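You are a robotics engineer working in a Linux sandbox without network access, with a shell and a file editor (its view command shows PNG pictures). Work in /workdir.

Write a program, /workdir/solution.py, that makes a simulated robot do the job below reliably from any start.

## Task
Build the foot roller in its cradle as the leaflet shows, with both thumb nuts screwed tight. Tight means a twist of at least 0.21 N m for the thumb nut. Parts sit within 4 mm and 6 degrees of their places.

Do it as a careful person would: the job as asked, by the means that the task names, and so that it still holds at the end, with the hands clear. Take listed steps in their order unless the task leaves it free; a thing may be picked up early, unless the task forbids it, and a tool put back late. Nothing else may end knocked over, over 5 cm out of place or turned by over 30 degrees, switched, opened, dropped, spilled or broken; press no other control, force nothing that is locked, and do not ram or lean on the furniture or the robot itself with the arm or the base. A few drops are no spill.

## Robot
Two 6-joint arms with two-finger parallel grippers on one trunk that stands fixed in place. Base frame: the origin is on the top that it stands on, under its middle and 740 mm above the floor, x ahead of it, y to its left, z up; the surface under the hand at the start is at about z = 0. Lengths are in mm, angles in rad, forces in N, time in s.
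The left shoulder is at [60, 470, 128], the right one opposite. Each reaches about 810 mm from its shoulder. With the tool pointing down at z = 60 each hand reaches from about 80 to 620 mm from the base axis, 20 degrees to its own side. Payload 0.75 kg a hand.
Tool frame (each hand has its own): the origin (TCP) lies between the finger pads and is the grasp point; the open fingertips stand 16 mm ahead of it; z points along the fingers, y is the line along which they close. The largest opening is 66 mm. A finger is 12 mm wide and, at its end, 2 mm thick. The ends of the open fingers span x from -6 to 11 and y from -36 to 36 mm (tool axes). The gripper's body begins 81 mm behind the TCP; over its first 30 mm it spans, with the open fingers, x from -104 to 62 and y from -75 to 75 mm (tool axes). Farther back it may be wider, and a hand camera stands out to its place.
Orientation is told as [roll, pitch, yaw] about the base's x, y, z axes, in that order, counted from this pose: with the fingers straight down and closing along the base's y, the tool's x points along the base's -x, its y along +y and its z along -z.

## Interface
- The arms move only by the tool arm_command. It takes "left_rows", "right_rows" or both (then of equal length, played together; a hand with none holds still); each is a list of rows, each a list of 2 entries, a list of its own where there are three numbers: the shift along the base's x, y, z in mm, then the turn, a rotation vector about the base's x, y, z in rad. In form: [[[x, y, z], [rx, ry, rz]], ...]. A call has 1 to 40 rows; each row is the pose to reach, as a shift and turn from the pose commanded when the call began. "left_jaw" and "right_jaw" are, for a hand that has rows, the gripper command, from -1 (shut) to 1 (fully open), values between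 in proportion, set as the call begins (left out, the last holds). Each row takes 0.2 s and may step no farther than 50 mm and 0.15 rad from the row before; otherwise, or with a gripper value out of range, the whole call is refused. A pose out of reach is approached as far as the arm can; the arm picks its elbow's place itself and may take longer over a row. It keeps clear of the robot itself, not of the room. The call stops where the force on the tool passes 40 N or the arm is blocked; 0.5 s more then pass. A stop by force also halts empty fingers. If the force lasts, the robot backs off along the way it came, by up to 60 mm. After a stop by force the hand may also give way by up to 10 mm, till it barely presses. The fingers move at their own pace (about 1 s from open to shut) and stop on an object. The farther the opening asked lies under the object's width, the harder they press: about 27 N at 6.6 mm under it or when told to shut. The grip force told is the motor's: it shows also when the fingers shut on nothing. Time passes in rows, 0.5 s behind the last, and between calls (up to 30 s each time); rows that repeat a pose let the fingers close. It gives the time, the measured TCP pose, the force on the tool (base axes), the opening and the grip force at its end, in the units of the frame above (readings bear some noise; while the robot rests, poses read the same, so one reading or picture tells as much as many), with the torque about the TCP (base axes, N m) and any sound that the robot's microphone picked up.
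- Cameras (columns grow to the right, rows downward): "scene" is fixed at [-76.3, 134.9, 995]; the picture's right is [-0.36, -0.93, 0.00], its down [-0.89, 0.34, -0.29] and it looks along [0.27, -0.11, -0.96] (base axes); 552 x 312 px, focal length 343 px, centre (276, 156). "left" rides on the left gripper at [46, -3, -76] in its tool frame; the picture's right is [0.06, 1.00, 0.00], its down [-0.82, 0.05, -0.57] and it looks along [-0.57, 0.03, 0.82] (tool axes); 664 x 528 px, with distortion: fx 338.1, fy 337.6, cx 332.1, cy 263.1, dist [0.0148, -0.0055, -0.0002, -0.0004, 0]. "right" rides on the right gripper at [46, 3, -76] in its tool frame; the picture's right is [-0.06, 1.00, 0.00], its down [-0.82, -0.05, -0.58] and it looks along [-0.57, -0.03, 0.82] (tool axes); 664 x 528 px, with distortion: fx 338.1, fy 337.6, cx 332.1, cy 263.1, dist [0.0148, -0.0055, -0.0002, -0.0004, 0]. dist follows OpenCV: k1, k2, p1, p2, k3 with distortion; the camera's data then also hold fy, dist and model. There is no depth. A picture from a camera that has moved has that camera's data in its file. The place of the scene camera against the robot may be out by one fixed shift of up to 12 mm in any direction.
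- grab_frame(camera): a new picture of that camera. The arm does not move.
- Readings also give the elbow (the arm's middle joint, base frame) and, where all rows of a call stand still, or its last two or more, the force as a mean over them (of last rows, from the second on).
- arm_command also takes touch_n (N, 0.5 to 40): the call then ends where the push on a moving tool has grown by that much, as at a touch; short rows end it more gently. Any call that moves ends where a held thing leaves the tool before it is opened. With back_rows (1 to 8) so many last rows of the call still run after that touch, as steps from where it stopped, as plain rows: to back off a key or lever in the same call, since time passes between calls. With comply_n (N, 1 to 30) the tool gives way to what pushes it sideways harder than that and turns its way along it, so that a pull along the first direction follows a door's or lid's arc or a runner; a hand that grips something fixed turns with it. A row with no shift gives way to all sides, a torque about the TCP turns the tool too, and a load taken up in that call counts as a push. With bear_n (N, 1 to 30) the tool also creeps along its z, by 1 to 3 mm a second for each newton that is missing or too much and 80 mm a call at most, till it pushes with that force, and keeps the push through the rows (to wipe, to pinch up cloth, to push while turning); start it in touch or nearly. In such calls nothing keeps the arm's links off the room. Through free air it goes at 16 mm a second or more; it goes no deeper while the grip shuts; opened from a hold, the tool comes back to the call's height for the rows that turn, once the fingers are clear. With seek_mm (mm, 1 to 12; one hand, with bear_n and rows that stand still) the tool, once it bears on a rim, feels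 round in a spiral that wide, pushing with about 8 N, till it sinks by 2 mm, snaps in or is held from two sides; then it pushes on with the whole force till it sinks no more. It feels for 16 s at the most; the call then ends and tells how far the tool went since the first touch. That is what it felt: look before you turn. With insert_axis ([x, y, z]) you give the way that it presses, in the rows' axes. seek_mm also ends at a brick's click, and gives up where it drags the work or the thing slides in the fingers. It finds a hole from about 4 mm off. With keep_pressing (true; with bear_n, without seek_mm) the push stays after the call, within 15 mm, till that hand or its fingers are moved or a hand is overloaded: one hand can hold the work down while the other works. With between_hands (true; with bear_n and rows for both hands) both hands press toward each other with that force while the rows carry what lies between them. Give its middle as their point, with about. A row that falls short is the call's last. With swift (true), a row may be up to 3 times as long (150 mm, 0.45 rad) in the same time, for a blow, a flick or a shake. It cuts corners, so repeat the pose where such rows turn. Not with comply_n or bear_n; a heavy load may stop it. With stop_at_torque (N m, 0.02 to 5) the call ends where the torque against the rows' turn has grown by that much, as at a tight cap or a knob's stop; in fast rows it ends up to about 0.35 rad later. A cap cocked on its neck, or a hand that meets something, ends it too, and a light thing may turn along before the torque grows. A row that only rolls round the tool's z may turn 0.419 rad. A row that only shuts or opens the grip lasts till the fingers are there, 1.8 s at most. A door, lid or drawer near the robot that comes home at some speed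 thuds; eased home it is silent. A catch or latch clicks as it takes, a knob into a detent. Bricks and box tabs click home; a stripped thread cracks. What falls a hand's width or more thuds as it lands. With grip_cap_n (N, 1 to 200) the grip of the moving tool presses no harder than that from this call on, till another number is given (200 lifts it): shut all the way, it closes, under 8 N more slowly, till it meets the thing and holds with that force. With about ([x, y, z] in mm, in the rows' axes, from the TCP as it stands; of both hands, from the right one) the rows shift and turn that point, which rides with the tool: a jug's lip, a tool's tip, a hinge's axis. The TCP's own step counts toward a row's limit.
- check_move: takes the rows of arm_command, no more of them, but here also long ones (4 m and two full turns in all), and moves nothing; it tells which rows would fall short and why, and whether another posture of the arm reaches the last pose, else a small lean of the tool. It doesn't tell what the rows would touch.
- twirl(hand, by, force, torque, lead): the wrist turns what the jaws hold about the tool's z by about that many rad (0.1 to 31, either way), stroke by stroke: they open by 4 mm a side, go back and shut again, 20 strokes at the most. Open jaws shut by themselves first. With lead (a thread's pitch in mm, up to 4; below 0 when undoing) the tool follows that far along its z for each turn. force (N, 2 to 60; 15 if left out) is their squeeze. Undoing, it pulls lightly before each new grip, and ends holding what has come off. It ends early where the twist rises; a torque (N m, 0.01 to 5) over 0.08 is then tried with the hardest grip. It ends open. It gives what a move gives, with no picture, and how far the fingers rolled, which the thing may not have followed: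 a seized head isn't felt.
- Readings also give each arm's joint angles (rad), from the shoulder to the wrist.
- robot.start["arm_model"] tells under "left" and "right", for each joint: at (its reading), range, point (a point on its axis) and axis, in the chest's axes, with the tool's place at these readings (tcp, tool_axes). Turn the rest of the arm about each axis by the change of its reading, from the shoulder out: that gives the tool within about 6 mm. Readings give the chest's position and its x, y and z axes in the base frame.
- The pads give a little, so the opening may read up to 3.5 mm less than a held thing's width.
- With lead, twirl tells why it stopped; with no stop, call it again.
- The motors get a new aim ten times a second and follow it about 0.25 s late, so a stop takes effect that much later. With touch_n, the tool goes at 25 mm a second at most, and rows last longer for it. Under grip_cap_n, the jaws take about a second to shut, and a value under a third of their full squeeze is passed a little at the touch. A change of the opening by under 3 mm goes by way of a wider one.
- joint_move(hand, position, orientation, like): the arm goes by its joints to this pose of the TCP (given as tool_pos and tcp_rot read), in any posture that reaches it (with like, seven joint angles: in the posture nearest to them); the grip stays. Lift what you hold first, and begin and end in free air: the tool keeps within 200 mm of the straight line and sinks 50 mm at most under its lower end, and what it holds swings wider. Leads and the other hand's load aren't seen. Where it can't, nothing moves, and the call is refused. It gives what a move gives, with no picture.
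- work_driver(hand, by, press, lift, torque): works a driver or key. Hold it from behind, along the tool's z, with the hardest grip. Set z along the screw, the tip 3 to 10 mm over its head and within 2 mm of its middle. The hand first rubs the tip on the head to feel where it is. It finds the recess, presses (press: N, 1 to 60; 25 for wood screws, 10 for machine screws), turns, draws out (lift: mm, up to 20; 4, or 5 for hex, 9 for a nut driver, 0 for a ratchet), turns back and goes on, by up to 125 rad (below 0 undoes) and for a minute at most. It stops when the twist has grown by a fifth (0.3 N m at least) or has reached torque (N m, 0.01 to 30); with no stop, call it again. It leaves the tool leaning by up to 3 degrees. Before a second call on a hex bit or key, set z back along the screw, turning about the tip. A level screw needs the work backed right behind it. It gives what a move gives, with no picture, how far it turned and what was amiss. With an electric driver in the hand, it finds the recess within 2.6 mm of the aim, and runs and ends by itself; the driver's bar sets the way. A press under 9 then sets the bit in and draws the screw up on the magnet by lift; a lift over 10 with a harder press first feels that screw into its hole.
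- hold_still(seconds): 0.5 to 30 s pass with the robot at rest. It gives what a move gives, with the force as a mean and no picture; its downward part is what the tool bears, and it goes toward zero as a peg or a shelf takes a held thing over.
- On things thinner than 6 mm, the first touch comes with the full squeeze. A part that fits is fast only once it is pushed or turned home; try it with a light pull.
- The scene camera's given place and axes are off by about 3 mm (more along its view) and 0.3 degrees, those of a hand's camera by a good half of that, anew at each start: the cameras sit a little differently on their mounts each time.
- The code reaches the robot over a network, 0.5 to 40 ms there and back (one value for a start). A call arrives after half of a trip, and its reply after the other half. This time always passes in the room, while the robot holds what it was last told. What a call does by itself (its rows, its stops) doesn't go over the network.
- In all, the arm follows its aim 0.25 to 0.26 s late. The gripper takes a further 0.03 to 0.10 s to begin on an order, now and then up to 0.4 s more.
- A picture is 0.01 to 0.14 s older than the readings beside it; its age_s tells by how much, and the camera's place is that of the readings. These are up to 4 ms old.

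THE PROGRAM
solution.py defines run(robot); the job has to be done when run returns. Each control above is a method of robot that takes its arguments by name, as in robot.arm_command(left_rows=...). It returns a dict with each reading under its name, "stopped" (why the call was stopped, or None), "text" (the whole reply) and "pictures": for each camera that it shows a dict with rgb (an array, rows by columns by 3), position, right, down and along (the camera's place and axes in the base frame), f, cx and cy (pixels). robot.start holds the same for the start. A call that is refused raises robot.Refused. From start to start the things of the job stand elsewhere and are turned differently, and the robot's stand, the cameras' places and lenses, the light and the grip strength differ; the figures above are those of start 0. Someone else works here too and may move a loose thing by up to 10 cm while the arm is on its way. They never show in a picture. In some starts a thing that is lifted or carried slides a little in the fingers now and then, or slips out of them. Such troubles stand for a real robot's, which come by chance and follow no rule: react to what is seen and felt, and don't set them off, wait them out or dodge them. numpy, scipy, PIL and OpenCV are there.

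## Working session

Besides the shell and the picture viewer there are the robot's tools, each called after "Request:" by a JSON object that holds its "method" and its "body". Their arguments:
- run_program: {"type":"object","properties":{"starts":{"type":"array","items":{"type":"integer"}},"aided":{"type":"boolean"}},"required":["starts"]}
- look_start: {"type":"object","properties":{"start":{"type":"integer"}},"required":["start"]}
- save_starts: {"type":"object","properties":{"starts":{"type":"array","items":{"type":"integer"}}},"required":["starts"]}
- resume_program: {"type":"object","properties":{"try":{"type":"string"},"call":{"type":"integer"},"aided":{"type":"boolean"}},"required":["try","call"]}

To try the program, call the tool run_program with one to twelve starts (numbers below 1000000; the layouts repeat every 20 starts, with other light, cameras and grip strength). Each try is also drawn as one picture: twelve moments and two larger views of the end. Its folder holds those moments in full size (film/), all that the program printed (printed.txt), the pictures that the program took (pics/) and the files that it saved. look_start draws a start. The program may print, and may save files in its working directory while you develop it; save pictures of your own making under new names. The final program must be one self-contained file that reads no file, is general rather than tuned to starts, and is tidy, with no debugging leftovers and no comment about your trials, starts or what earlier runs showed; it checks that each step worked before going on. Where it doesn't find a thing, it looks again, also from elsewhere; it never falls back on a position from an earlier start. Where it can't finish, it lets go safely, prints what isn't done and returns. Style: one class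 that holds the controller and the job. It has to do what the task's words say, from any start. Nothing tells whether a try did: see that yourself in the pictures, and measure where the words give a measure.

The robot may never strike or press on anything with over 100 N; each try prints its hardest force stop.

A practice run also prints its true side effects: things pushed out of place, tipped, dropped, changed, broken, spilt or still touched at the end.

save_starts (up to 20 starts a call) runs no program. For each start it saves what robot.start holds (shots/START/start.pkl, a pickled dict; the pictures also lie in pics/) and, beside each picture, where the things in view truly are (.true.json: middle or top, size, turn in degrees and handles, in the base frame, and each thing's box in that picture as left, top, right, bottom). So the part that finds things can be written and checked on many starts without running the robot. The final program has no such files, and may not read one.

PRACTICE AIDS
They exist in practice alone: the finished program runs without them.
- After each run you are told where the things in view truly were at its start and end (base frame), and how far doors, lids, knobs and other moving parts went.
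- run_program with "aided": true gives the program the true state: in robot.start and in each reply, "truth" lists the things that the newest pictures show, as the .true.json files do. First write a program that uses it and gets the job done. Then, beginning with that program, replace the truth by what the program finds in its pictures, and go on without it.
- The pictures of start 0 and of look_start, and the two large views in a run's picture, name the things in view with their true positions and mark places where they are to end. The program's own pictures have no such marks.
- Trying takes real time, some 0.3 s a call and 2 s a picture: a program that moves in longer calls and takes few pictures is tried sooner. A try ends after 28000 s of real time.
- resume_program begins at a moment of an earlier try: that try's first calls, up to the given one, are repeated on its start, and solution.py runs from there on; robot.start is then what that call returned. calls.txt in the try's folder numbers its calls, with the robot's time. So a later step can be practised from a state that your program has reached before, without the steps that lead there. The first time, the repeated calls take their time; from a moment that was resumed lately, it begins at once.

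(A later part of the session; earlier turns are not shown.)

```bash
cd /workdir; ls; ls dev dev/src runs; wc -l dev/src/*.py; cat dev/build.sh; cat dev/src/a_base.py
```

```text
dev
pics
runs
shots
solution.py
start0
dev:
__pycache__
build.sh
cal.pkl
core.py
k0.py
lib0.py
mont.py
rec.py
src
t1.py
t2.py
t3.py
t4.py
t5.py
t6.py
t7.py
t8.py
v0.py

dev/src:
a_base.py
b_vision.py
c_room.py
d_ctrl.py
e_find.py

runs:
002_start0
003_start0
004_start1
004_start12
004_start13
004_start2
005_start1
005_start12
005_start13
005_start2
006_start11
006_start15
006_start17
006_start18
006_start2
006_start3
006_start4
006_start9
  182 dev/src/a_base.py
  326 dev/src/b_vision.py
   95 dev/src/c_room.py
  176 dev/src/d_ctrl.py
  229 dev/src/e_find.py
 1008 total
#!/bin/bash
cd /workdir/dev && cat src/*.py > core.py
"""Builds the foot roller in its cradle: axles, rollers, beads, upper cheek, thumb nuts.

The frame in the cradle serves as a calibration target: fitting its outline in the hand
pictures tells how far each arm's joints and camera lie from their readings.  Every part is
found in pictures, looked at again before it is gripped, measured in the fingers, steered over
its place, felt into it, and checked in a picture afterwards.  Lengths are in mm, angles in rad;
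poses are 4 x 4 matrices in the base frame.
"""
from types import SimpleNamespace

import cv2
import numpy as np
from numpy.linalg import inv, norm
from scipy.optimize import least_squares
from scipy.spatial.transform import Rotation

# ---- The robot

HANDS = ("left", "right")
OTHER = {"left": "right", "right": "left"}
SIDE = {"left": 1, "right": -1}
UP = np.array([0.0, 0.0, 1.0])
FINGERS_DOWN = np.diag([-1.0, 1.0, -1.0])
UPPER_ARM, ELBOW_KINK, FOREARM, HAND_LENGTH = 305.85, 0.19595, 300.0, 199.8
WRIST_SPAN = (150.0, 594.0)     # usable distance from shoulder to wrist
FULL_OPENING = 66.0
FINGERTIP = 16.0
STICTION = np.array([7.0, 14.0, 11.0, 6.0, 6.0, 8.0]) / 1000    # a joint rests this near its aim
TRAIL = np.array([3.5, 10.0, 6.0, 1.0, 1.5, 4.0]) / 1000        # and stops this far behind it

# ---- The kit

CRADLE_HALF, CRADLE_TOP = (134.4, 39.4), 11.3
CHEEK_HALF, CHEEK_THICK = (100.0, 24.0), 14.0
DECK = 26.0                     # top of the lower cheek
PITCH, HOLE_RADIUS = 46.0, 4.27
POST_AT, POST_RADIUS, POST_TOP = 83.4, 7.9, 125.5
STUD_RADIUS, STUD_TOP, STUD_HOLE_RADIUS = 2.8, 148.2, 3.5
AXLE_LENGTH, TENON = 125.0, 13.0
HOLDER_HALF, HOLDER_TOP, HOLDER_PITCH, HOLDER_FLOOR = (75.0, 30.0), 36.0, 45.0, 6.0
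BORE_RADIUS = 6.75
LEAFLET_WIDTH, LEAFLET_HEIGHT, LEAFLET_LEAN = 420.0, 265.0, 134.0

# Colours as (log red/green, log green/blue, log green), counted from the table's.
COLOUR = {
    "cradle": (0.31, 0.25, 0.0), "cheek": (0.68, 0.22, -0.6), "post": (0.75, 0.40, -1.1),
    "stud": (0.36, 1.1, -0.3), "axle": (0.37, 0.34, -0.4), "holder": (0.40, 0.29, -0.3),
    "roller": (0.47, 0.45, -0.1), "bead": (0.64, 0.05, -1.0), "nut": (0.45, 0.42, -0.1),
    "paper": (0.15, 0.05, 0.55),
}
COLOUR_WEIGHT = np.array([1.0, 0.6, 0.2], np.float32)

# Turned parts as convex profiles of (radius, height), from the foot up.
PROFILE = {
    "roller": [[(16, 0), (18.4, 2.6), (18.4, 46.6), (16, 49.2)]],
    "bead": [[(13.5, 0), (17.6, 4), (17.6, 28.8), (13.5, 32.8)]],
    "nut": [[(10, 0), (10, 7)], [(13, 7), (15, 9), (15, 18.5), (14.2, 20.3), (12.5, 21)]],
    "axle": [[(2.8, 0), (4, 1.3), (4, TENON)],
             [(5.4, TENON), (6, TENON + 0.6), (6, AXLE_LENGTH - TENON - 0.6),
              (5.4, AXLE_LENGTH - TENON)],
             [(4, AXLE_LENGTH - TENON), (4, AXLE_LENGTH - 1.3), (2.8, AXLE_LENGTH)]],
    "post": [[(POST_RADIUS, DECK), (POST_RADIUS, POST_TOP)]],
    "stud": [[(STUD_RADIUS, POST_TOP), (STUD_RADIUS, STUD_TOP - 1), (2.0, STUD_TOP)]],
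}
HEIGHT = {kind: pieces[-1][-1][1] for kind, pieces in PROFILE.items()} | {"cheek": CHEEK_THICK}
RADIUS = {"roller": 18.5, "bead": 18.5, "nut": 15.0, "axle": 6.0, "cheek": CHEEK_HALF[1]}
COUNT = {"axle": 3, "roller": 4, "bead": 3, "cheek": 1, "nut": 2}

# How each part is gripped: a point between the pads (tool frame) and its height on the part.
GRIP = {"axle": ((2.3, 0, 8), 98.0), "roller": ((2.3, 0, 8), 38.0), "bead": ((2.3, 0, 8), 21.0),
        "cheek": ((2.3, 0, 12), 7.0), "nut": ((0.5, 0, 8), 13.0)}

# Where the left hand looks from (x, y, z, yaw, lean); the right one mirrors it.
SURVEY = [(250, 260, 280, -0.5, -0.15), (300, 330, 280, 0.1, 0.0), (200, 300, 290, -1.5, -0.2),
          (170, 290, 290, 0.0, -0.15)]
WIDER_SURVEY = [(390, 420, 270, -0.4, 0.0), (110, 260, 290, -2.2, -0.1),
                (270, 300, 290, 1.3, -0.1), (300, 420, 280, -1.4, 0.0), (210, 130, 270, 0.0, -0.1),
                (300, 170, 270, -2.6, 0.0)]
PARKED = (230, 370, 260, -0.5, 0.0)


# ---- Poses

def unit(v):
    return v / (norm(v, axis=-1, keepdims=True) + 1e-12)


def rot(vector):
    return cv2.Rodrigues(np.asarray(vector, float))[0]


def pose(position=(0, 0, 0), axes=np.eye(3)):
    T = np.eye(4)
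    T[:3, :3], T[:3, 3] = axes, position
    return T


def flat_pose(x, y, yaw=0.0, z=0.0):
    return pose((x, y, z), rot((0, 0, yaw)))


def apply(T, points):
    return np.asarray(points, float) @ T[:3, :3].T + T[:3, 3]


def shifted(T, shift):
    return pose(T[:3, 3] + shift, T[:3, :3])


def nudged(T, step, pivot=None):
    """T shifted by step[:3] and turned by step[3:] about the pivot (its own origin if None)."""
    pivot = T[:3, 3] if pivot is None else pivot
    turn = rot(step[3:])
    return pose(pivot + step[:3] + turn @ (T[:3, 3] - pivot), turn @ T[:3, :3])


def gap(A, B):
    """The step that nudges A onto B."""
    return np.r_[B[:3, 3] - A[:3, 3], Rotation.from_matrix(B[:3, :3] @ A[:3, :3].T).as_rotvec()]


def wrap(angle, period=2 * np.pi):
    return (angle + period / 2) % period - period / 2


def heading(v):
    return np.arctan2(v[1], v[0])


def tilt(T):
    return np.arccos(np.clip(T[2, 2], -1, 1))


def tool_axes(yaw, lean=0.0):
    """Fingers down, the camera looking along yaw, the fingertips swung that way by lean."""
    return rot((0, 0, yaw)) @ rot((0, -lean, 0)) @ FINGERS_DOWN


# ---- Arm kinematics (joints: waist, shoulder, elbow, forearm roll, wrist bend, hand roll)

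def link_poses(shoulder, q):
    T, links = pose(shoulder), []
    for turn, length in (((0, 0, q[0]), 0), ((0, q[1] + ELBOW_KINK, 0), 0),
                         ((0, q[2] - ELBOW_KINK, 0), UPPER_ARM), ((0, 0, q[3]), FOREARM),
                         ((0, q[4], 0), 0), ((0, 0, q[5]), HAND_LENGTH)):
        T = T @ pose((0, 0, length), rot(turn))
        links.append(T)
    return links


def forward(shoulder, q):
    return link_poses(shoulder, q)[-1]


def jacobian(shoulder, q, point):
    """How a point that rides with the tool moves with each joint."""
    return np.array([np.cross(T[:3, axis], point - T[:3, 3])
                     for T, axis in zip(link_poses(shoulder, q), (2, 1, 1, 2, 1, 2))]).T


def stretch(shoulder, T):
    return norm(T[:3, 3] - HAND_LENGTH * T[:3, 2] - shoulder)


def inverse(shoulder, T):
    """Joint angles for a tool pose, with the elbow up and the wrist bent down."""
    wrist = T[:3, 3] - HAND_LENGTH * T[:3, 2] - shoulder
    cosine = (wrist @ wrist - UPPER_ARM ** 2 - FOREARM ** 2) / (2 * UPPER_ARM * FOREARM)
    bend = np.arccos(np.clip(cosine, -1, 1))
    upper = (np.arctan2(norm(wrist[:2]), wrist[2])
             - np.arctan2(FOREARM * np.sin(bend), UPPER_ARM + FOREARM * np.cos(bend)))
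    R = (rot((0, 0, heading(wrist))) @ rot((0, upper + bend, 0))).T @ T[:3, :3]
    return np.array([heading(wrist), upper - ELBOW_KINK, bend + ELBOW_KINK, heading(R[:, 2]),
                     tilt(R), np.arctan2(R[2, 1], -R[2, 0])])


def sag(q):
    """How far the arm's own weight pulls the joints past their aim."""
    fore = np.sin(q[1] + q[2])
    return np.array([0, 0.016 * np.sin(q[1] + ELBOW_KINK) + 0.010 * fore, 0.008 * fore, 0, 0, 0])
```

```bash
cd /workdir; cat dev/src/b_vision.py
```

```text
# ---- Pictures

def project(view, camera, points):
    local = (np.asarray(points, float) - camera[:3, 3]) @ camera[:3, :3]
    depth = np.maximum(local[..., 2], 1.0)
    x, y = local[..., 0] / depth, local[..., 1] / depth
    k1, k2, p1, p2, k3 = view.dist
    r2 = np.minimum(x * x + y * y, 2.0)
    gain = 1 + r2 * (k1 + r2 * (k2 + r2 * k3))
    bent = np.stack([x * gain + 2 * p1 * x * y + p2 * (r2 + 2 * x * x),
                     y * gain + 2 * p2 * x * y + p1 * (r2 + 2 * y * y)], -1)
    return np.clip(bent * view.focal + view.centre, -30000, 30000)


def sample(image, pixels):
    """The image at sub-pixel places of any array shape; zero outside it."""
    flat = np.asarray(pixels, np.float32).reshape(-1, 2)
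    grid = np.vstack([flat, np.zeros((256 - len(flat) % 256, 2), np.float32)]).reshape(-1, 256, 2)
    values = cv2.remap(image, grid, None, cv2.INTER_LINEAR).reshape((-1,) + image.shape[2:])
    return values[:len(flat)].reshape(np.shape(pixels)[:-1] + image.shape[2:])


def blank(mask, view, camera, points, margin=0):
    """Clears the picture of the points' convex hull from a mask."""
    depth = (points - camera[:3, 3]) @ camera[:3, 2] - 8
    front, back = depth > 0, depth <= 0
    if not front.any():
        return
    share = depth[front, None] / (depth[front, None] - depth[back])
    cuts = points[front, None] + share[..., None] * (points[back] - points[front, None])
    points = np.concatenate([points[front], cuts.reshape(-1, 3)])
    hull = cv2.convexHull(project(view, camera, points).round().astype(np.int32))
    cv2.fillConvexPoly(mask, hull, 0)
    if margin:
        cv2.polylines(mask, [hull], True, 0, 2 * margin)


def finger_hulls(opening):
    """Convex pieces of both fingers, in the tool frame."""
    blade = ([(x, y, 15.5) for x in (-3, 7.5) for y in (0, 2)]
             + [(x, y, -30) for x in (-16.5, 21.5) for y in (1.5, 17)]
             + [(x, y, -50) for x in (-23, 28) for y in (2, 20)])
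    root = [(x, y, z) for x, z in ((-23, -50), (28, -50), (31, -58), (28, -66), (-23, -66))
            for y in (2, 21)]
    return [(np.array(piece) + (0, opening / 2, 0)) * (1, side, 1)
            for piece in (blade, root) for side in (1, -1)]


def make_view(picture, tool=None, opening=None):
    """A picture with its camera, the mask of what the fingers leave free, and its colours."""
    rgb = np.asarray(picture["rgb"], np.float32)
    axes = np.array([picture["right"], picture["down"], picture["along"]]).T
    view = SimpleNamespace(
        focal=np.array([picture["f"], picture.get("fy", picture["f"])]),
        centre=np.array([picture["cx"], picture["cy"]]), dist=picture.get("dist", np.zeros(5)),
        camera=pose(picture["position"], Rotation.from_matrix(axes).as_matrix()),
        light=(rgb / 255) ** 2.2, free=np.ones(rgb.shape[:2], np.float32))
    if tool is not None:
        for hull in finger_hulls(opening):
            blank(view.free, view, view.camera, apply(tool, hull), margin=7)
    log = np.log(cv2.GaussianBlur(rgb, (0, 0), 0.8) + 4)
    colour = np.dstack([log[..., 0] - log[..., 1], log[..., 1] - log[..., 2], log[..., 1]])
    lit = colour[(view.free > 0) & (rgb[..., 1] >= min(40, np.median(rgb[..., 1])))][::7]
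    warmth = lit[:, 0] - 0.35 * lit[:, 1]
    view.colour = colour - np.median(lit[warmth <= np.percentile(warmth, 15)], 0)
    return view


def unlikeness(colours, colour):
    return norm((colours - np.asarray(colour, np.float32)) * COLOUR_WEIGHT, axis=-1)


def likeness(view, name, width=0.17):
    """From 1 where the picture has that colour to -1 where it has not."""
    return np.clip(3 * (1 - unlikeness(view.colour, COLOUR[name]) / width), -1, 1)


# ---- Finding things in top-down maps

MAP_STEP = 3.0
MAP_X, MAP_Y = np.meshgrid(np.arange(-200, 800, MAP_STEP), np.arange(-680, 680, MAP_STEP))


def top_down(view, image, height):
    points = np.dstack([MAP_X, MAP_Y, np.full(MAP_X.shape, height)])
    return sample(image, project(view, view.camera, points))


def best_matches(maps, pattern, size, yaws=(0.0,), count=1):
    """The flat poses at which pattern(x, y), one layer a map, fits best, as (score, pose)."""
    span = np.arange(-round(size / MAP_STEP), round(size / MAP_STEP) + 1) * MAP_STEP
    x, y = np.meshgrid(span, span)
    best, best_yaw = np.full(MAP_X.shape, -9, np.float32), np.zeros(MAP_X.shape)
    for yaw in yaws:
        layers = np.float32(pattern(x * np.cos(yaw) + y * np.sin(yaw),
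                                    y * np.cos(yaw) - x * np.sin(yaw)))
        score = sum(cv2.filter2D(m, -1, layer, borderType=cv2.BORDER_CONSTANT)
                    for m, layer in zip(maps, layers)) / abs(layers).sum()
        best_yaw[score > best] = yaw
        best = np.maximum(best, score)
    found = []
    for _ in range(count):
        at = np.unravel_index(best.argmax(), best.shape)
        found.append((float(best[at]), flat_pose(MAP_X[at], MAP_Y[at], best_yaw[at])))
        best[np.hypot(MAP_X - MAP_X[at], MAP_Y - MAP_Y[at]) < 25] = -9
    return found


def in_box(x, y, half, grow=0.0):
    return 1.0 * ((abs(x) < half[0] + grow) & (abs(y) < half[1] + grow))


def slab_pattern(half):
    return lambda x, y: [2 * in_box(x, y, half) - in_box(x, y, half, 16)]


def frame_pattern(x, y):
    cheek, cradle = in_box(x, y, CHEEK_HALF), in_box(x, y, CRADLE_HALF)
    return [2 * cheek - cradle, 1.5 * cradle - 1.5 * cheek - 0.5 * in_box(x, y, CRADLE_HALF, 16)]


def disc_pattern(kind):
    def pattern(x, y):
        r = np.hypot(x, y)
        middle = 1.0 if kind == "nut" else -2.0
        return [np.select([r < 5.5, r < 8, r < RADIUS[kind] - 2, r < RADIUS[kind] + 2, r < 27],
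                          [middle, max(middle, 0), 1, 0, -0.5])]
    return pattern


def leaflet_pattern(x, y):
    """The sheet's foot: paper behind the line x = 0, none in front of it or beside it."""
    return [2 * in_box(x - 20, y, (20, LEAFLET_WIDTH / 2))
            - in_box(x, y, (40, LEAFLET_WIDTH / 2 + 30))]


# ---- Outlines: arrays of edge points, each (place, tangent, outward direction, colour inside)

def edge_points(places, tangents, outward, name):
    return np.stack(np.broadcast_arrays(places, tangents, outward, COLOUR[name]), 1).astype(float)


def line_edge(a, b, outward, name, step=5.0):
    a, b = np.asarray(a, float), np.asarray(b, float)
    count = max(1, int(norm(b - a) / step))
    share = (np.arange(count)[:, None] + 0.5) / count
    return edge_points(a + share * (b - a), unit(b - a), outward, name)


def spokes(count):
    angles = np.arange(count) * 2 * np.pi / count
    return np.c_[np.cos(angles), np.sin(angles), 0 * angles]


def hole_edge(centre, radius, name, count=14):
    out = spokes(count)
    return edge_points(centre + radius * out, np.cross(UP, out), -out, name)


def behind(eye, places, rod):
    """Which places a rod (end, end, radius) hides from the eye."""
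    a, b, radius = rod
    axis, start, ray = unit(b - a), eye - a, places - eye
    rise = ray @ axis + 1e-9
    ends = np.sort([-(start @ axis) / rise, (norm(b - a) - start @ axis) / rise], 0)
    first, last = np.maximum(ends[0], 0), np.minimum(ends[1], 1)
    start, ray = start - (start @ axis) * axis, ray - rise[:, None] * axis
    nearest = np.clip(-(ray @ start) / ((ray * ray).sum(1) + 1e-9), first, last)
    return (last > first) & (norm(start + nearest[:, None] * ray, axis=1) < radius)


def unhidden(eye, edges, rods):
    for rod in rods:
        edges = edges[~behind(eye, edges[:, 0], rod)]
    return edges


def turned_outline(eye, kind):
    """The silhouette of a turned part that stands on the origin."""
    pieces, edges = PROFILE[kind], []
    rods = [(UP * (p[0][1] + 0.3), UP * (p[-1][1] - 0.3), max(p)[0] + 0.3) for p in pieces]
    for index, piece in enumerate(pieces):
        corners = np.array([(0, piece[0][1])] + piece + [(0, piece[-1][1])])
        normals = unit(np.diff(corners, axis=0))[:, ::-1] * (1, -1)
        out, own = spokes(int(12 + 2 * max(piece)[0])), []
        for (r, z), below, above in zip(piece, normals, normals[1:]):
            sight = np.c_[out @ eye - r, np.full(len(out), eye[2] - z)]
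            rim = out[(sight @ below) * (sight @ above) < 0]
            between = below + above
            own.append(edge_points(r * rim + z * UP, np.cross(UP, rim),
                                   between[0] * rim + between[1] * UP, kind))
        for (r, low), (r_above, high) in zip(piece, piece[1:]):
            if r == r_above and norm(eye[:2]) > r + 8:
                for side in (1, -1):
                    angle = heading(eye) + side * np.arccos(r / norm(eye[:2]))
                    flank = np.array([np.cos(angle), np.sin(angle), 0])
                    own.append(line_edge(r * flank + low * UP, r * flank + high * UP, flank, kind,
                                         step=1.5 + (high - low) / 35))
        edges.append(unhidden(eye, np.concatenate(own), rods[:index] + rods[index + 1:]))
    if kind in ("roller", "bead"):
        edges += [hole_edge(z * UP, BORE_RADIUS, kind, 32)
                  for z, facing in ((HEIGHT[kind], 1), (0, -1))
                  if facing * (eye[2] - z) > 0.25 * norm(eye[:2])]
    return np.concatenate(edges)


def slab_outline(eye, half, top, name, foot=0.0, step=6.0):
    """The silhouette of a box on the origin: its far top edges and its near foot edges."""
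    edges = []
    for across in (0, 1):
        out, along = np.eye(3)[across], np.eye(3)[1 - across] * (half[1 - across] - 4)
        for side in (1, -1):
            height = foot if side * eye[across] > half[across] else top
            if height is not None:
                middle = side * half[across] * out + height * UP
                edges.append(line_edge(middle - along, middle + along, side * out, name, step))
    return np.concatenate(edges)


def moved_outline(outline, eye, shift):
    edges = outline(eye - shift)
    edges[:, 0] += shift
    return edges


def cheek_outline(eye):
    holes = [hole_edge((k * PITCH, 0, CHEEK_THICK), HOLE_RADIUS, "cheek", 20) for k in (-1, 0, 1)]
    holes += [hole_edge((k * POST_AT, 0, CHEEK_THICK), STUD_HOLE_RADIUS, "cheek") for k in (-1, 1)]
    half = np.array(CHEEK_HALF) - 0.3
    return np.concatenate(holes + [slab_outline(eye, half, CHEEK_THICK - 0.6, "cheek", 0.6, 4.0)])


def part_outline(kind):
    return cheek_outline if kind == "cheek" else lambda eye: turned_outline(eye, kind)


def holder_outline(eye):
    return slab_outline(eye, HOLDER_HALF, HOLDER_TOP, "holder", HOLDER_TOP)


def frame_outline(eye):
    edges = [slab_outline(eye, CRADLE_HALF, CRADLE_TOP, "cradle", None),
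             slab_outline(eye, np.array(CHEEK_HALF) - 0.1, DECK - 0.7, "cheek", None)]
    edges += [hole_edge((k * PITCH, 0, DECK), HOLE_RADIUS, "cheek") for k in (-1, 0, 1)]
    feet = [np.array([k * POST_AT, 0, 0]) for k in (-1, 1)]
    posts = [(foot + DECK * UP, foot + POST_TOP * UP, POST_RADIUS + 2) for foot in feet]
    studs = [(foot + POST_TOP * UP, foot + (STUD_TOP + 1) * UP, STUD_RADIUS + 1) for foot in feet]
    edges = [unhidden(eye, np.concatenate(edges), posts + studs)]
    for foot, other_post in zip(feet, posts[::-1]):
        post, stud = (moved_outline(part_outline(kind), eye, foot) for kind in ("post", "stud"))
        edges += [unhidden(eye, post[post[:, 0, 2] > DECK + 1], studs + [other_post]),
                  unhidden(eye, stud[stud[:, 0, 2] > POST_TOP + 1], [other_post])]
    return np.concatenate(edges)


# ---- Fitting outlines to pictures

def find_edges(view, pixels, normals, colours, reach):
    """How far along each normal its colour ends, to a fraction of a pixel, and whether it does."""
    steps = np.arange(-reach - 3, reach + 3.01, 0.5)
    sideways = np.array([-1.0, 0, 1])[:, None] * (normals[:, ::-1] * (1, -1))[:, None, None]
    strip = pixels[:, None, None] + steps[:, None, None] * normals[:, None, None] + sideways
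    seen = sample(view.colour, strip).mean(2)
    off = np.minimum(unlikeness(seen, colours[:, None]), 0.5)
    change = np.minimum(unlikeness(seen[:, 10:-2], seen[:, 2:-10]), 0.6)
    free = sample(view.free, strip[:, :, 1]) > 0.99
    score = (0.6 * (off[:, 10:-2] - off[:, 2:-10]) + 0.4 * change) * free[:, 12:] * free[:, :-12]
    steps = steps[6:-6]
    each, best = np.arange(len(pixels)), np.argmax(score * (1 - 0.3 * (steps / reach) ** 2), 1)
    light = sample(view.light, strip[each[:, None], best[:, None] + np.arange(13)]).mean(2)
    across = unit(light[:, 10:].mean(1) - light[:, :3].mean(1))
    place = (np.arange(12) - 5.5) / 2
    slope = np.diff(np.einsum("ntc,nc->nt", light, across), axis=1) * np.exp(-place ** 2 / 18)
    slope = np.maximum(slope - 0.4 * slope.max(1, keepdims=True), 0) + 1e-12
    found = (score[each, best] > 0.07) & (abs(steps[best]) < reach)
    return steps[best] + slope @ place / slope.sum(1), found


def match_edges(view, outline, body, reach, rods):
    """The body's edge points that should show, with their normals and the edges found for them."""
    eye = view.camera[:3, 3]
    edges = outline(apply(inv(body), eye))
    edges[:, :3] = edges[:, :3] @ body[:3, :3].T
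    edges[:, 0] += body[:3, 3]
    edges = unhidden(eye, edges, rods)
    edges = edges[sample(view.free, project(view, view.camera, edges[:, 0])) > 0.99]
    places = edges[:, 0]
    pixels, ahead, outside = (project(view, view.camera, places + 0.1 * way)
                              for way in (0, edges[:, 1], edges[:, 2]))
    normals = unit(ahead - pixels)[:, ::-1] * (1, -1)
    normals *= np.sign(((outside - pixels) * normals).sum(1))[:, None]
    offsets, found = find_edges(view, pixels, normals, edges[:, 3], reach)
    return places, normals, pixels + offsets[:, None] * normals, found


def fit_outline(views, outline, guess, spread, reaches, rods=(), pivot=None, slack=1.2):
    """Fits a body's pose, guessed within the spread (3 shifts, 3 turns about the pivot).

    Gives the pose, how many edge points lie within slack pixels of an edge, their share of those
    that should show, and the information matrix that the pictures gave.
    """
    pivot = guess[:3, 3] if pivot is None else pivot
    prior = np.diag(1 / np.square(spread, dtype=float))
    step = np.zeros(6)
    for reach in reaches:
        body = nudged(guess, step, pivot)
        matches = [match_edges(view, outline, body, reach, rods) for view in views]
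        found = np.concatenate([match[3] for match in matches])
        for scale in np.maximum(reach * np.array([0.5, 0.3, 0.2, 0.15]), 0.4 * slack):
            change, errors, rows = nudged(guess, step, pivot) @ inv(body), [], []
            for view, (places, normals, targets, _) in zip(views, matches):
                places = apply(change, places)
                probes = places[:, None] + 0.05 * np.vstack([np.zeros(3), np.eye(3)])
                along = np.einsum("nkc,nc->nk", project(view, view.camera, probes), normals)
                slope = (along[:, 1:] - along[:, :1]) / 0.05
                errors.append(along[:, 0] - (targets * normals).sum(1))
                rows.append(np.c_[slope, np.cross(places - pivot - step[:3], slope)])
            errors, rows = np.concatenate(errors), np.concatenate(rows)
            weighted = rows.T * found / (1 + (errors / scale) ** 2) ** 1.5
            information = weighted @ rows
            step -= np.linalg.solve(information + prior, weighted @ errors + prior @ step)
    count = int((found & (abs(errors) < slack)).sum())
    return SimpleNamespace(pose=nudged(guess, step, pivot), count=count,
                           share=count / max(len(errors), 1), information=information)
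```

```bash
cd /workdir; cat dev/src/c_room.py dev/src/d_ctrl.py
```

```text
# ---- Keeping clear: obstacles are balls (x, y, z, radius), the hand is a set of boxes

def balls_along(a, b, radius):
    a, b = np.asarray(a, float), np.asarray(b, float)
    places = np.linspace(a, b, int(norm(b - a) / max(radius, 6)) + 2)
    return np.c_[places, np.full(len(places), radius)]


def balls_over(corner, side_a, side_b, step):
    rows = np.linspace(corner, np.add(corner, side_b), int(norm(side_b) / step) + 2)
    places = np.concatenate([np.linspace(row, row + side_a, int(norm(side_a) / step) + 2)
                             for row in rows])
    return np.c_[places, np.full(len(places), 1.0)]


def slab_balls(half, top):
    return balls_over((-half[0], -half[1], top), (2 * half[0], 0, 0), (0, 2 * half[1], 0), 13)


def placed_balls(T, balls):
    return np.c_[apply(T, balls[:, :3]), balls[:, 3]]


def part_balls(kind):
    if kind == "cheek":
        return slab_balls(CHEEK_HALF, CHEEK_THICK)
    if kind == "axle":
        return balls_along(6 * UP, (AXLE_LENGTH - 5) * UP, 6)
    ring = np.c_[(RADIUS[kind] - 6) * spokes(9), np.full(9, 6)]
    return np.concatenate([ring + (0, 0, z, 0) for z in np.arange(HEIGHT[kind] - 5, 0, -13)])


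def frame_balls():
    balls = [slab_balls(CRADLE_HALF, CRADLE_TOP), slab_balls(np.add(CHEEK_HALF, 8), DECK - 3)]
    for x in (-POST_AT, POST_AT):
        balls += [balls_along((x, 0, DECK), (x, 0, POST_TOP - 5), 8.5),
                  balls_along((x, 0, POST_TOP), (x, 0, STUD_TOP - 2), 3.5)]
    return np.concatenate(balls)


def leaflet_balls():
    half, top = LEAFLET_WIDTH / 2, np.array([LEAFLET_LEAN, 0, LEAFLET_HEIGHT])
    props = [balls_along(share * top + (0, y, 0), (195, y, 0), 8)
             for y in (-half, half) for share in (0, 0.25, 0.5, 0.75)]
    return np.concatenate([balls_over((0, -half, 0), (0, LEAFLET_WIDTH, 0), top, 18)] + props)


def mast_balls():
    return np.concatenate([balls_along((0, 0, 10), (0, 0, 55), 50),
                           balls_along((0, 0, 70), (-130, -20, 600), 26)])


def hand_boxes(opening):
    """Boxes (low corner, high corner) round the fingers, camera, gripper and wrist."""
    boxes = [((33, -14, -92), (60, 14, -66)), ((-36, -76, -118), (36, 76, -81)),
             ((-116, -34, -146), (-36, 34, -92)), ((-38, -36, -235), (38, 36, -118))]
    for z, z_end, wide, thick in ((4, 16, 8, 6), (-10, 4, 12, 11), (-28, -10, 18, 16),
                                  (-45, -28, 24, 20), (-81, -45, 29, 22)):
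        for side in (1, -1):
            low, high = sorted((side * opening / 2, side * (opening / 2 + thick)))
            boxes.append(((2.3 - wide, low, z), (2.3 + wide, high, z_end)))
    return np.array(boxes, float)


def part_boxes(kind):
    x, y = CHEEK_HALF if kind == "cheek" else (RADIUS[kind],) * 2
    return np.array([((-x, -y, 0), (x, y, HEIGHT[kind]))])


def clearance(boxes, T, balls):
    """The least distance, up to 40 mm, between boxes in the frame T and the balls."""
    local = (balls[:, :3] - T[:3, 3]) @ T[:3, :3]
    margin = 40 + balls[:, 3:]
    near = ((local > boxes[:, 0].min(0) - margin) & (local < boxes[:, 1].max(0) + margin)).all(1)
    beyond = np.maximum(boxes[:, 0] - local[near, None], local[near, None] - boxes[:, 1])
    distance = norm(np.maximum(beyond, 0), axis=2) + np.minimum(beyond.max(2), 0)
    return (distance - balls[near, 3:]).min(initial=40.0)


def part_rod(kind, T, margin=1.5):
    return apply(T, -margin * UP), apply(T, (HEIGHT[kind] + margin) * UP), RADIUS[kind] + margin


def slab_corners(T, half, top):
    return apply(T, [(x * half[0], y * half[1], z) for x in (-1, 1) for y in (-1, 1)
                     for z in (0, top)])


def grip_on(kind, yaw, lean):
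    """The tool's pose in the frame of the upright part that it grips."""
    pads, height = GRIP[kind]
    axes = tool_axes(yaw, lean)
    return pose(height * UP - axes @ pads, axes)


class FootRollerBuilder:
    """The controller of both arms and the job that they do."""

    def __init__(self, robot):
        self.robot = robot
        self.reading = robot.start
        chest = np.array(robot.start["chest position"])
        self.shoulder = {hand: chest.round() + robot.start["arm_model"][hand]["point"][1]
                         for hand in HANDS}
        self.joint_error = {hand: np.zeros(6) for hand in HANDS}
        self.mount_error = {hand: np.zeros(6) for hand in HANDS}
        self.mounts = {hand: [] for hand in HANDS}      # the camera in the tool frame, as read
        self.aim = {}                                   # the pose last commanded, as reckoned
        for hand in HANDS:
            self.reset_aim(hand)
        self.sightings = []                             # camera poses measured against the frame
        self.frame = self.holder = self.leaflet = None
        self.loose = []                                 # parts seen lying about
        self.held = dict.fromkeys(HANDS)
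        self.built = []                                 # parts that sit in their places

    # ---- Where the hands are

    def read_tool(self, hand):
        turn = Rotation.from_euler("xyz", self.reading[hand + "_tcp_rot"]).as_matrix()
        return pose(self.reading[hand + "_tool_pos"], turn @ FINGERS_DOWN)

    def read_joints(self, hand):
        return inverse(self.shoulder[hand], self.read_tool(hand))

    def tool(self, hand):
        """Where the tool truly is."""
        return forward(self.shoulder[hand], self.read_joints(hand) + self.joint_error[hand])

    def joints_for(self, hand, tool):
        """What the joints read when the tool truly is there."""
        return inverse(self.shoulder[hand], tool) - self.joint_error[hand]

    def opening(self, hand):
        return self.reading[hand + "_opening"]

    def mount(self, hand):
        mean = np.mean(self.mounts[hand], 0)
        return pose(mean[:3, 3], Rotation.from_matrix(mean[:3, :3]).as_matrix())

    def bearing(self, hand, point):
        return heading(np.asarray(point)[:2] - self.shoulder[hand][:2])

    def reaches(self, hand, tool, spare=0.0):
        q = self.joints_for(hand, tool)
        return (WRIST_SPAN[0] < stretch(self.shoulder[hand], tool) < WRIST_SPAN[1] - spare
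                and q[1] < 1.18 and abs(q[3]) < 1.4 and 0.3 < q[4] < 2.14 and abs(q[5]) < 2.9)

    # ---- Moving

    def reset_aim(self, hand):
        q = self.read_joints(hand)
        self.aim[hand] = forward(self.shoulder[hand], q - sag(q))

    def strain(self, hand):
        """How far each joint is from where its aim would put it without friction or load."""
        q = self.read_joints(hand)
        return inverse(self.shoulder[hand], self.aim[hand]) + sag(q) - q

    def command(self, hand, aims, opening=None, touching=False, **options):
        """Plays poses for the motors to aim at, a row each.  Tells whether they all ran."""
        if opening is not None:
            options[hand + "_jaw"] = float(np.clip(2 * opening / FULL_OPENING - 1, -1, 1))
        for first in range(0, len(aims), 40):
            batch = aims[first:first + 40]
            rows = [gap(self.aim[hand], aim).reshape(2, 3).tolist() for aim in batch]
            self.reading = self.robot.arm_command(**{hand + "_rows": rows}, **options)
            self.aim[hand] = batch[-1]
            if self.reading["stopped"]:
                self.reset_aim(hand)
                return False
        if not touching:
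            q = self.read_joints(hand)
            strain = np.clip(self.strain(hand), -1.3 * STICTION, 1.3 * STICTION)
            self.aim[hand] = forward(self.shoulder[hand], q + strain - sag(q))
        return True

    def move(self, hand, *path, step=32.0, **options):
        """Takes the tool along straight lines through true poses."""
        aims, last, q_last = [], self.aim[hand], self.read_joints(hand)
        for tool in path:
            q = self.joints_for(hand, tool)
            aim = forward(self.shoulder[hand], q - sag(q) + np.clip(q - q_last, -TRAIL, TRAIL))
            way = gap(last, aim)
            count = int(max(norm(way[:3]) / step, norm(way[3:]) / 0.13)) + 1
            shares = np.arange(1, count + 1) / count
            if count > 1:
                shares = np.r_[0.3 / count, shares[:-1], 1 - 0.3 / count, 1]
            aims += [nudged(last, share * way) for share in shares]
            last, q_last = aim, q
        return self.command(hand, aims, **options)

    # ---- Looking

    def look(self, camera):
        """A new picture, with the camera where it truly is."""
        picture = self.robot.grab_frame(camera=camera)["pictures"][camera]
        if camera not in HANDS:
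            return make_view(picture)
        tool = self.read_tool(camera)
        view = make_view(picture, tool, self.opening(camera))
        view.hand, view.read = camera, view.camera
        if len(self.mounts[camera]) < 8:
            self.mounts[camera].append(inv(tool) @ view.read)
        self.place_camera(view)
        return view

    def place_camera(self, view):
        hand, mount = view.hand, self.mount(view.hand)
        view.joints = inverse(self.shoulder[hand], view.read @ inv(mount))
        view.tool = forward(self.shoulder[hand], view.joints + self.joint_error[hand])
        view.camera = view.tool @ nudged(mount, self.mount_error[hand])

    # ---- Calibration on the frame

    def spot_frame(self, view):
        """The frame's pose as a picture alone shows it, if it does."""
        maps = [top_down(view, likeness(view, name, width) * view.free, 20)
                for name, width in (("cheek", 0.25), ("cradle", 0.16))]
        yaws = (np.arange(0, np.pi, 0.1) if self.frame is None
                else heading(self.frame[:, 0]) + np.arange(-0.24, 0.25, 0.04))
        (score, guess), = best_matches(maps, frame_pattern, 165, yaws)
        if score < 0.25:
            return None
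        fits = [fit_outline([view], frame_outline, guess @ pose(axes=rot((roll, pitch, 0))),
                            (30, 30, 30, 0.1, 0.1, 0.1), (14, 12, 9, 6, 4, 3))
                for roll, pitch in ((0, 0), (0.09, 0), (-0.09, 0), (0, 0.09), (0, -0.09))]
        fit = max(fits, key=lambda fit: fit.count)
        return fit if fit.count > 70 and fit.share > 0.5 else None

    def note_sighting(self, view, seen_frame, rods=()):
        """Keeps the camera pose that a picture of the frame gives, with its certainty."""
        tcp = view.tool[:3, 3]
        fit = fit_outline([view], frame_outline, seen_frame, (3, 3, 3, 0.02, 0.02, 0.02),
                          (5, 3, 3), rods, pivot=tcp)
        if fit.count < 70 or fit.share < 0.55:
            return False
        covariance = (inv(fit.information + np.diag([0.01] * 3 + [100] * 3))
                      + np.diag([0.25] * 3 + [0.0012] * 3) ** 2)
        self.sightings.append(SimpleNamespace(
            hand=view.hand, joints=view.joints, camera=inv(fit.pose) @ view.camera,
            weight=inv(np.linalg.cholesky(covariance))))
        return True

    def calibrate(self):
        """Solves for the joints' and mounts' errors and the frame's place from all sightings."""
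        spread = np.tile([0.025, 0.015, 0.025, 0.06, 0.04, 0.05] + [1.1] * 3 + [0.003] * 3, 2)
        mounts = {hand: self.mount(hand) for hand in HANDS}

        def residuals(x):
            errors = dict(zip(HANDS, (x[:24] * spread).reshape(2, 2, 6)))
            to_tool = {hand: inv(nudged(mounts[hand], errors[hand][1])) for hand in HANDS}
            frame = flat_pose(x[24], x[25], x[26] / 100)
            misses = np.array([
                s.weight @ gap(forward(self.shoulder[s.hand], s.joints + errors[s.hand][0]),
                               frame @ s.camera @ to_tool[s.hand]) for s in self.sightings])
            return misses

        x = np.r_[np.concatenate([np.r_[self.joint_error[hand], self.mount_error[hand]]
                                  for hand in HANDS]) / spread,
                  self.frame[:2, 3], 100 * heading(self.frame[:, 0])]
        trust = np.ones((len(self.sightings), 1))
        for _ in range(3):
            x = least_squares(lambda x: np.r_[(trust * residuals(x)).ravel(), x[:24]], x,
                              max_nfev=5, method="trf").x
            trust = 1 / np.hypot(1, norm(residuals(x), axis=1, keepdims=True) / 4)
        for hand, errors in zip(HANDS, (x[:24] * spread).reshape(2, 2, 6)):
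            self.joint_error[hand], self.mount_error[hand] = errors
        self.frame = flat_pose(x[24], x[25], x[26] / 100)
        return norm(residuals(x), axis=1)
```

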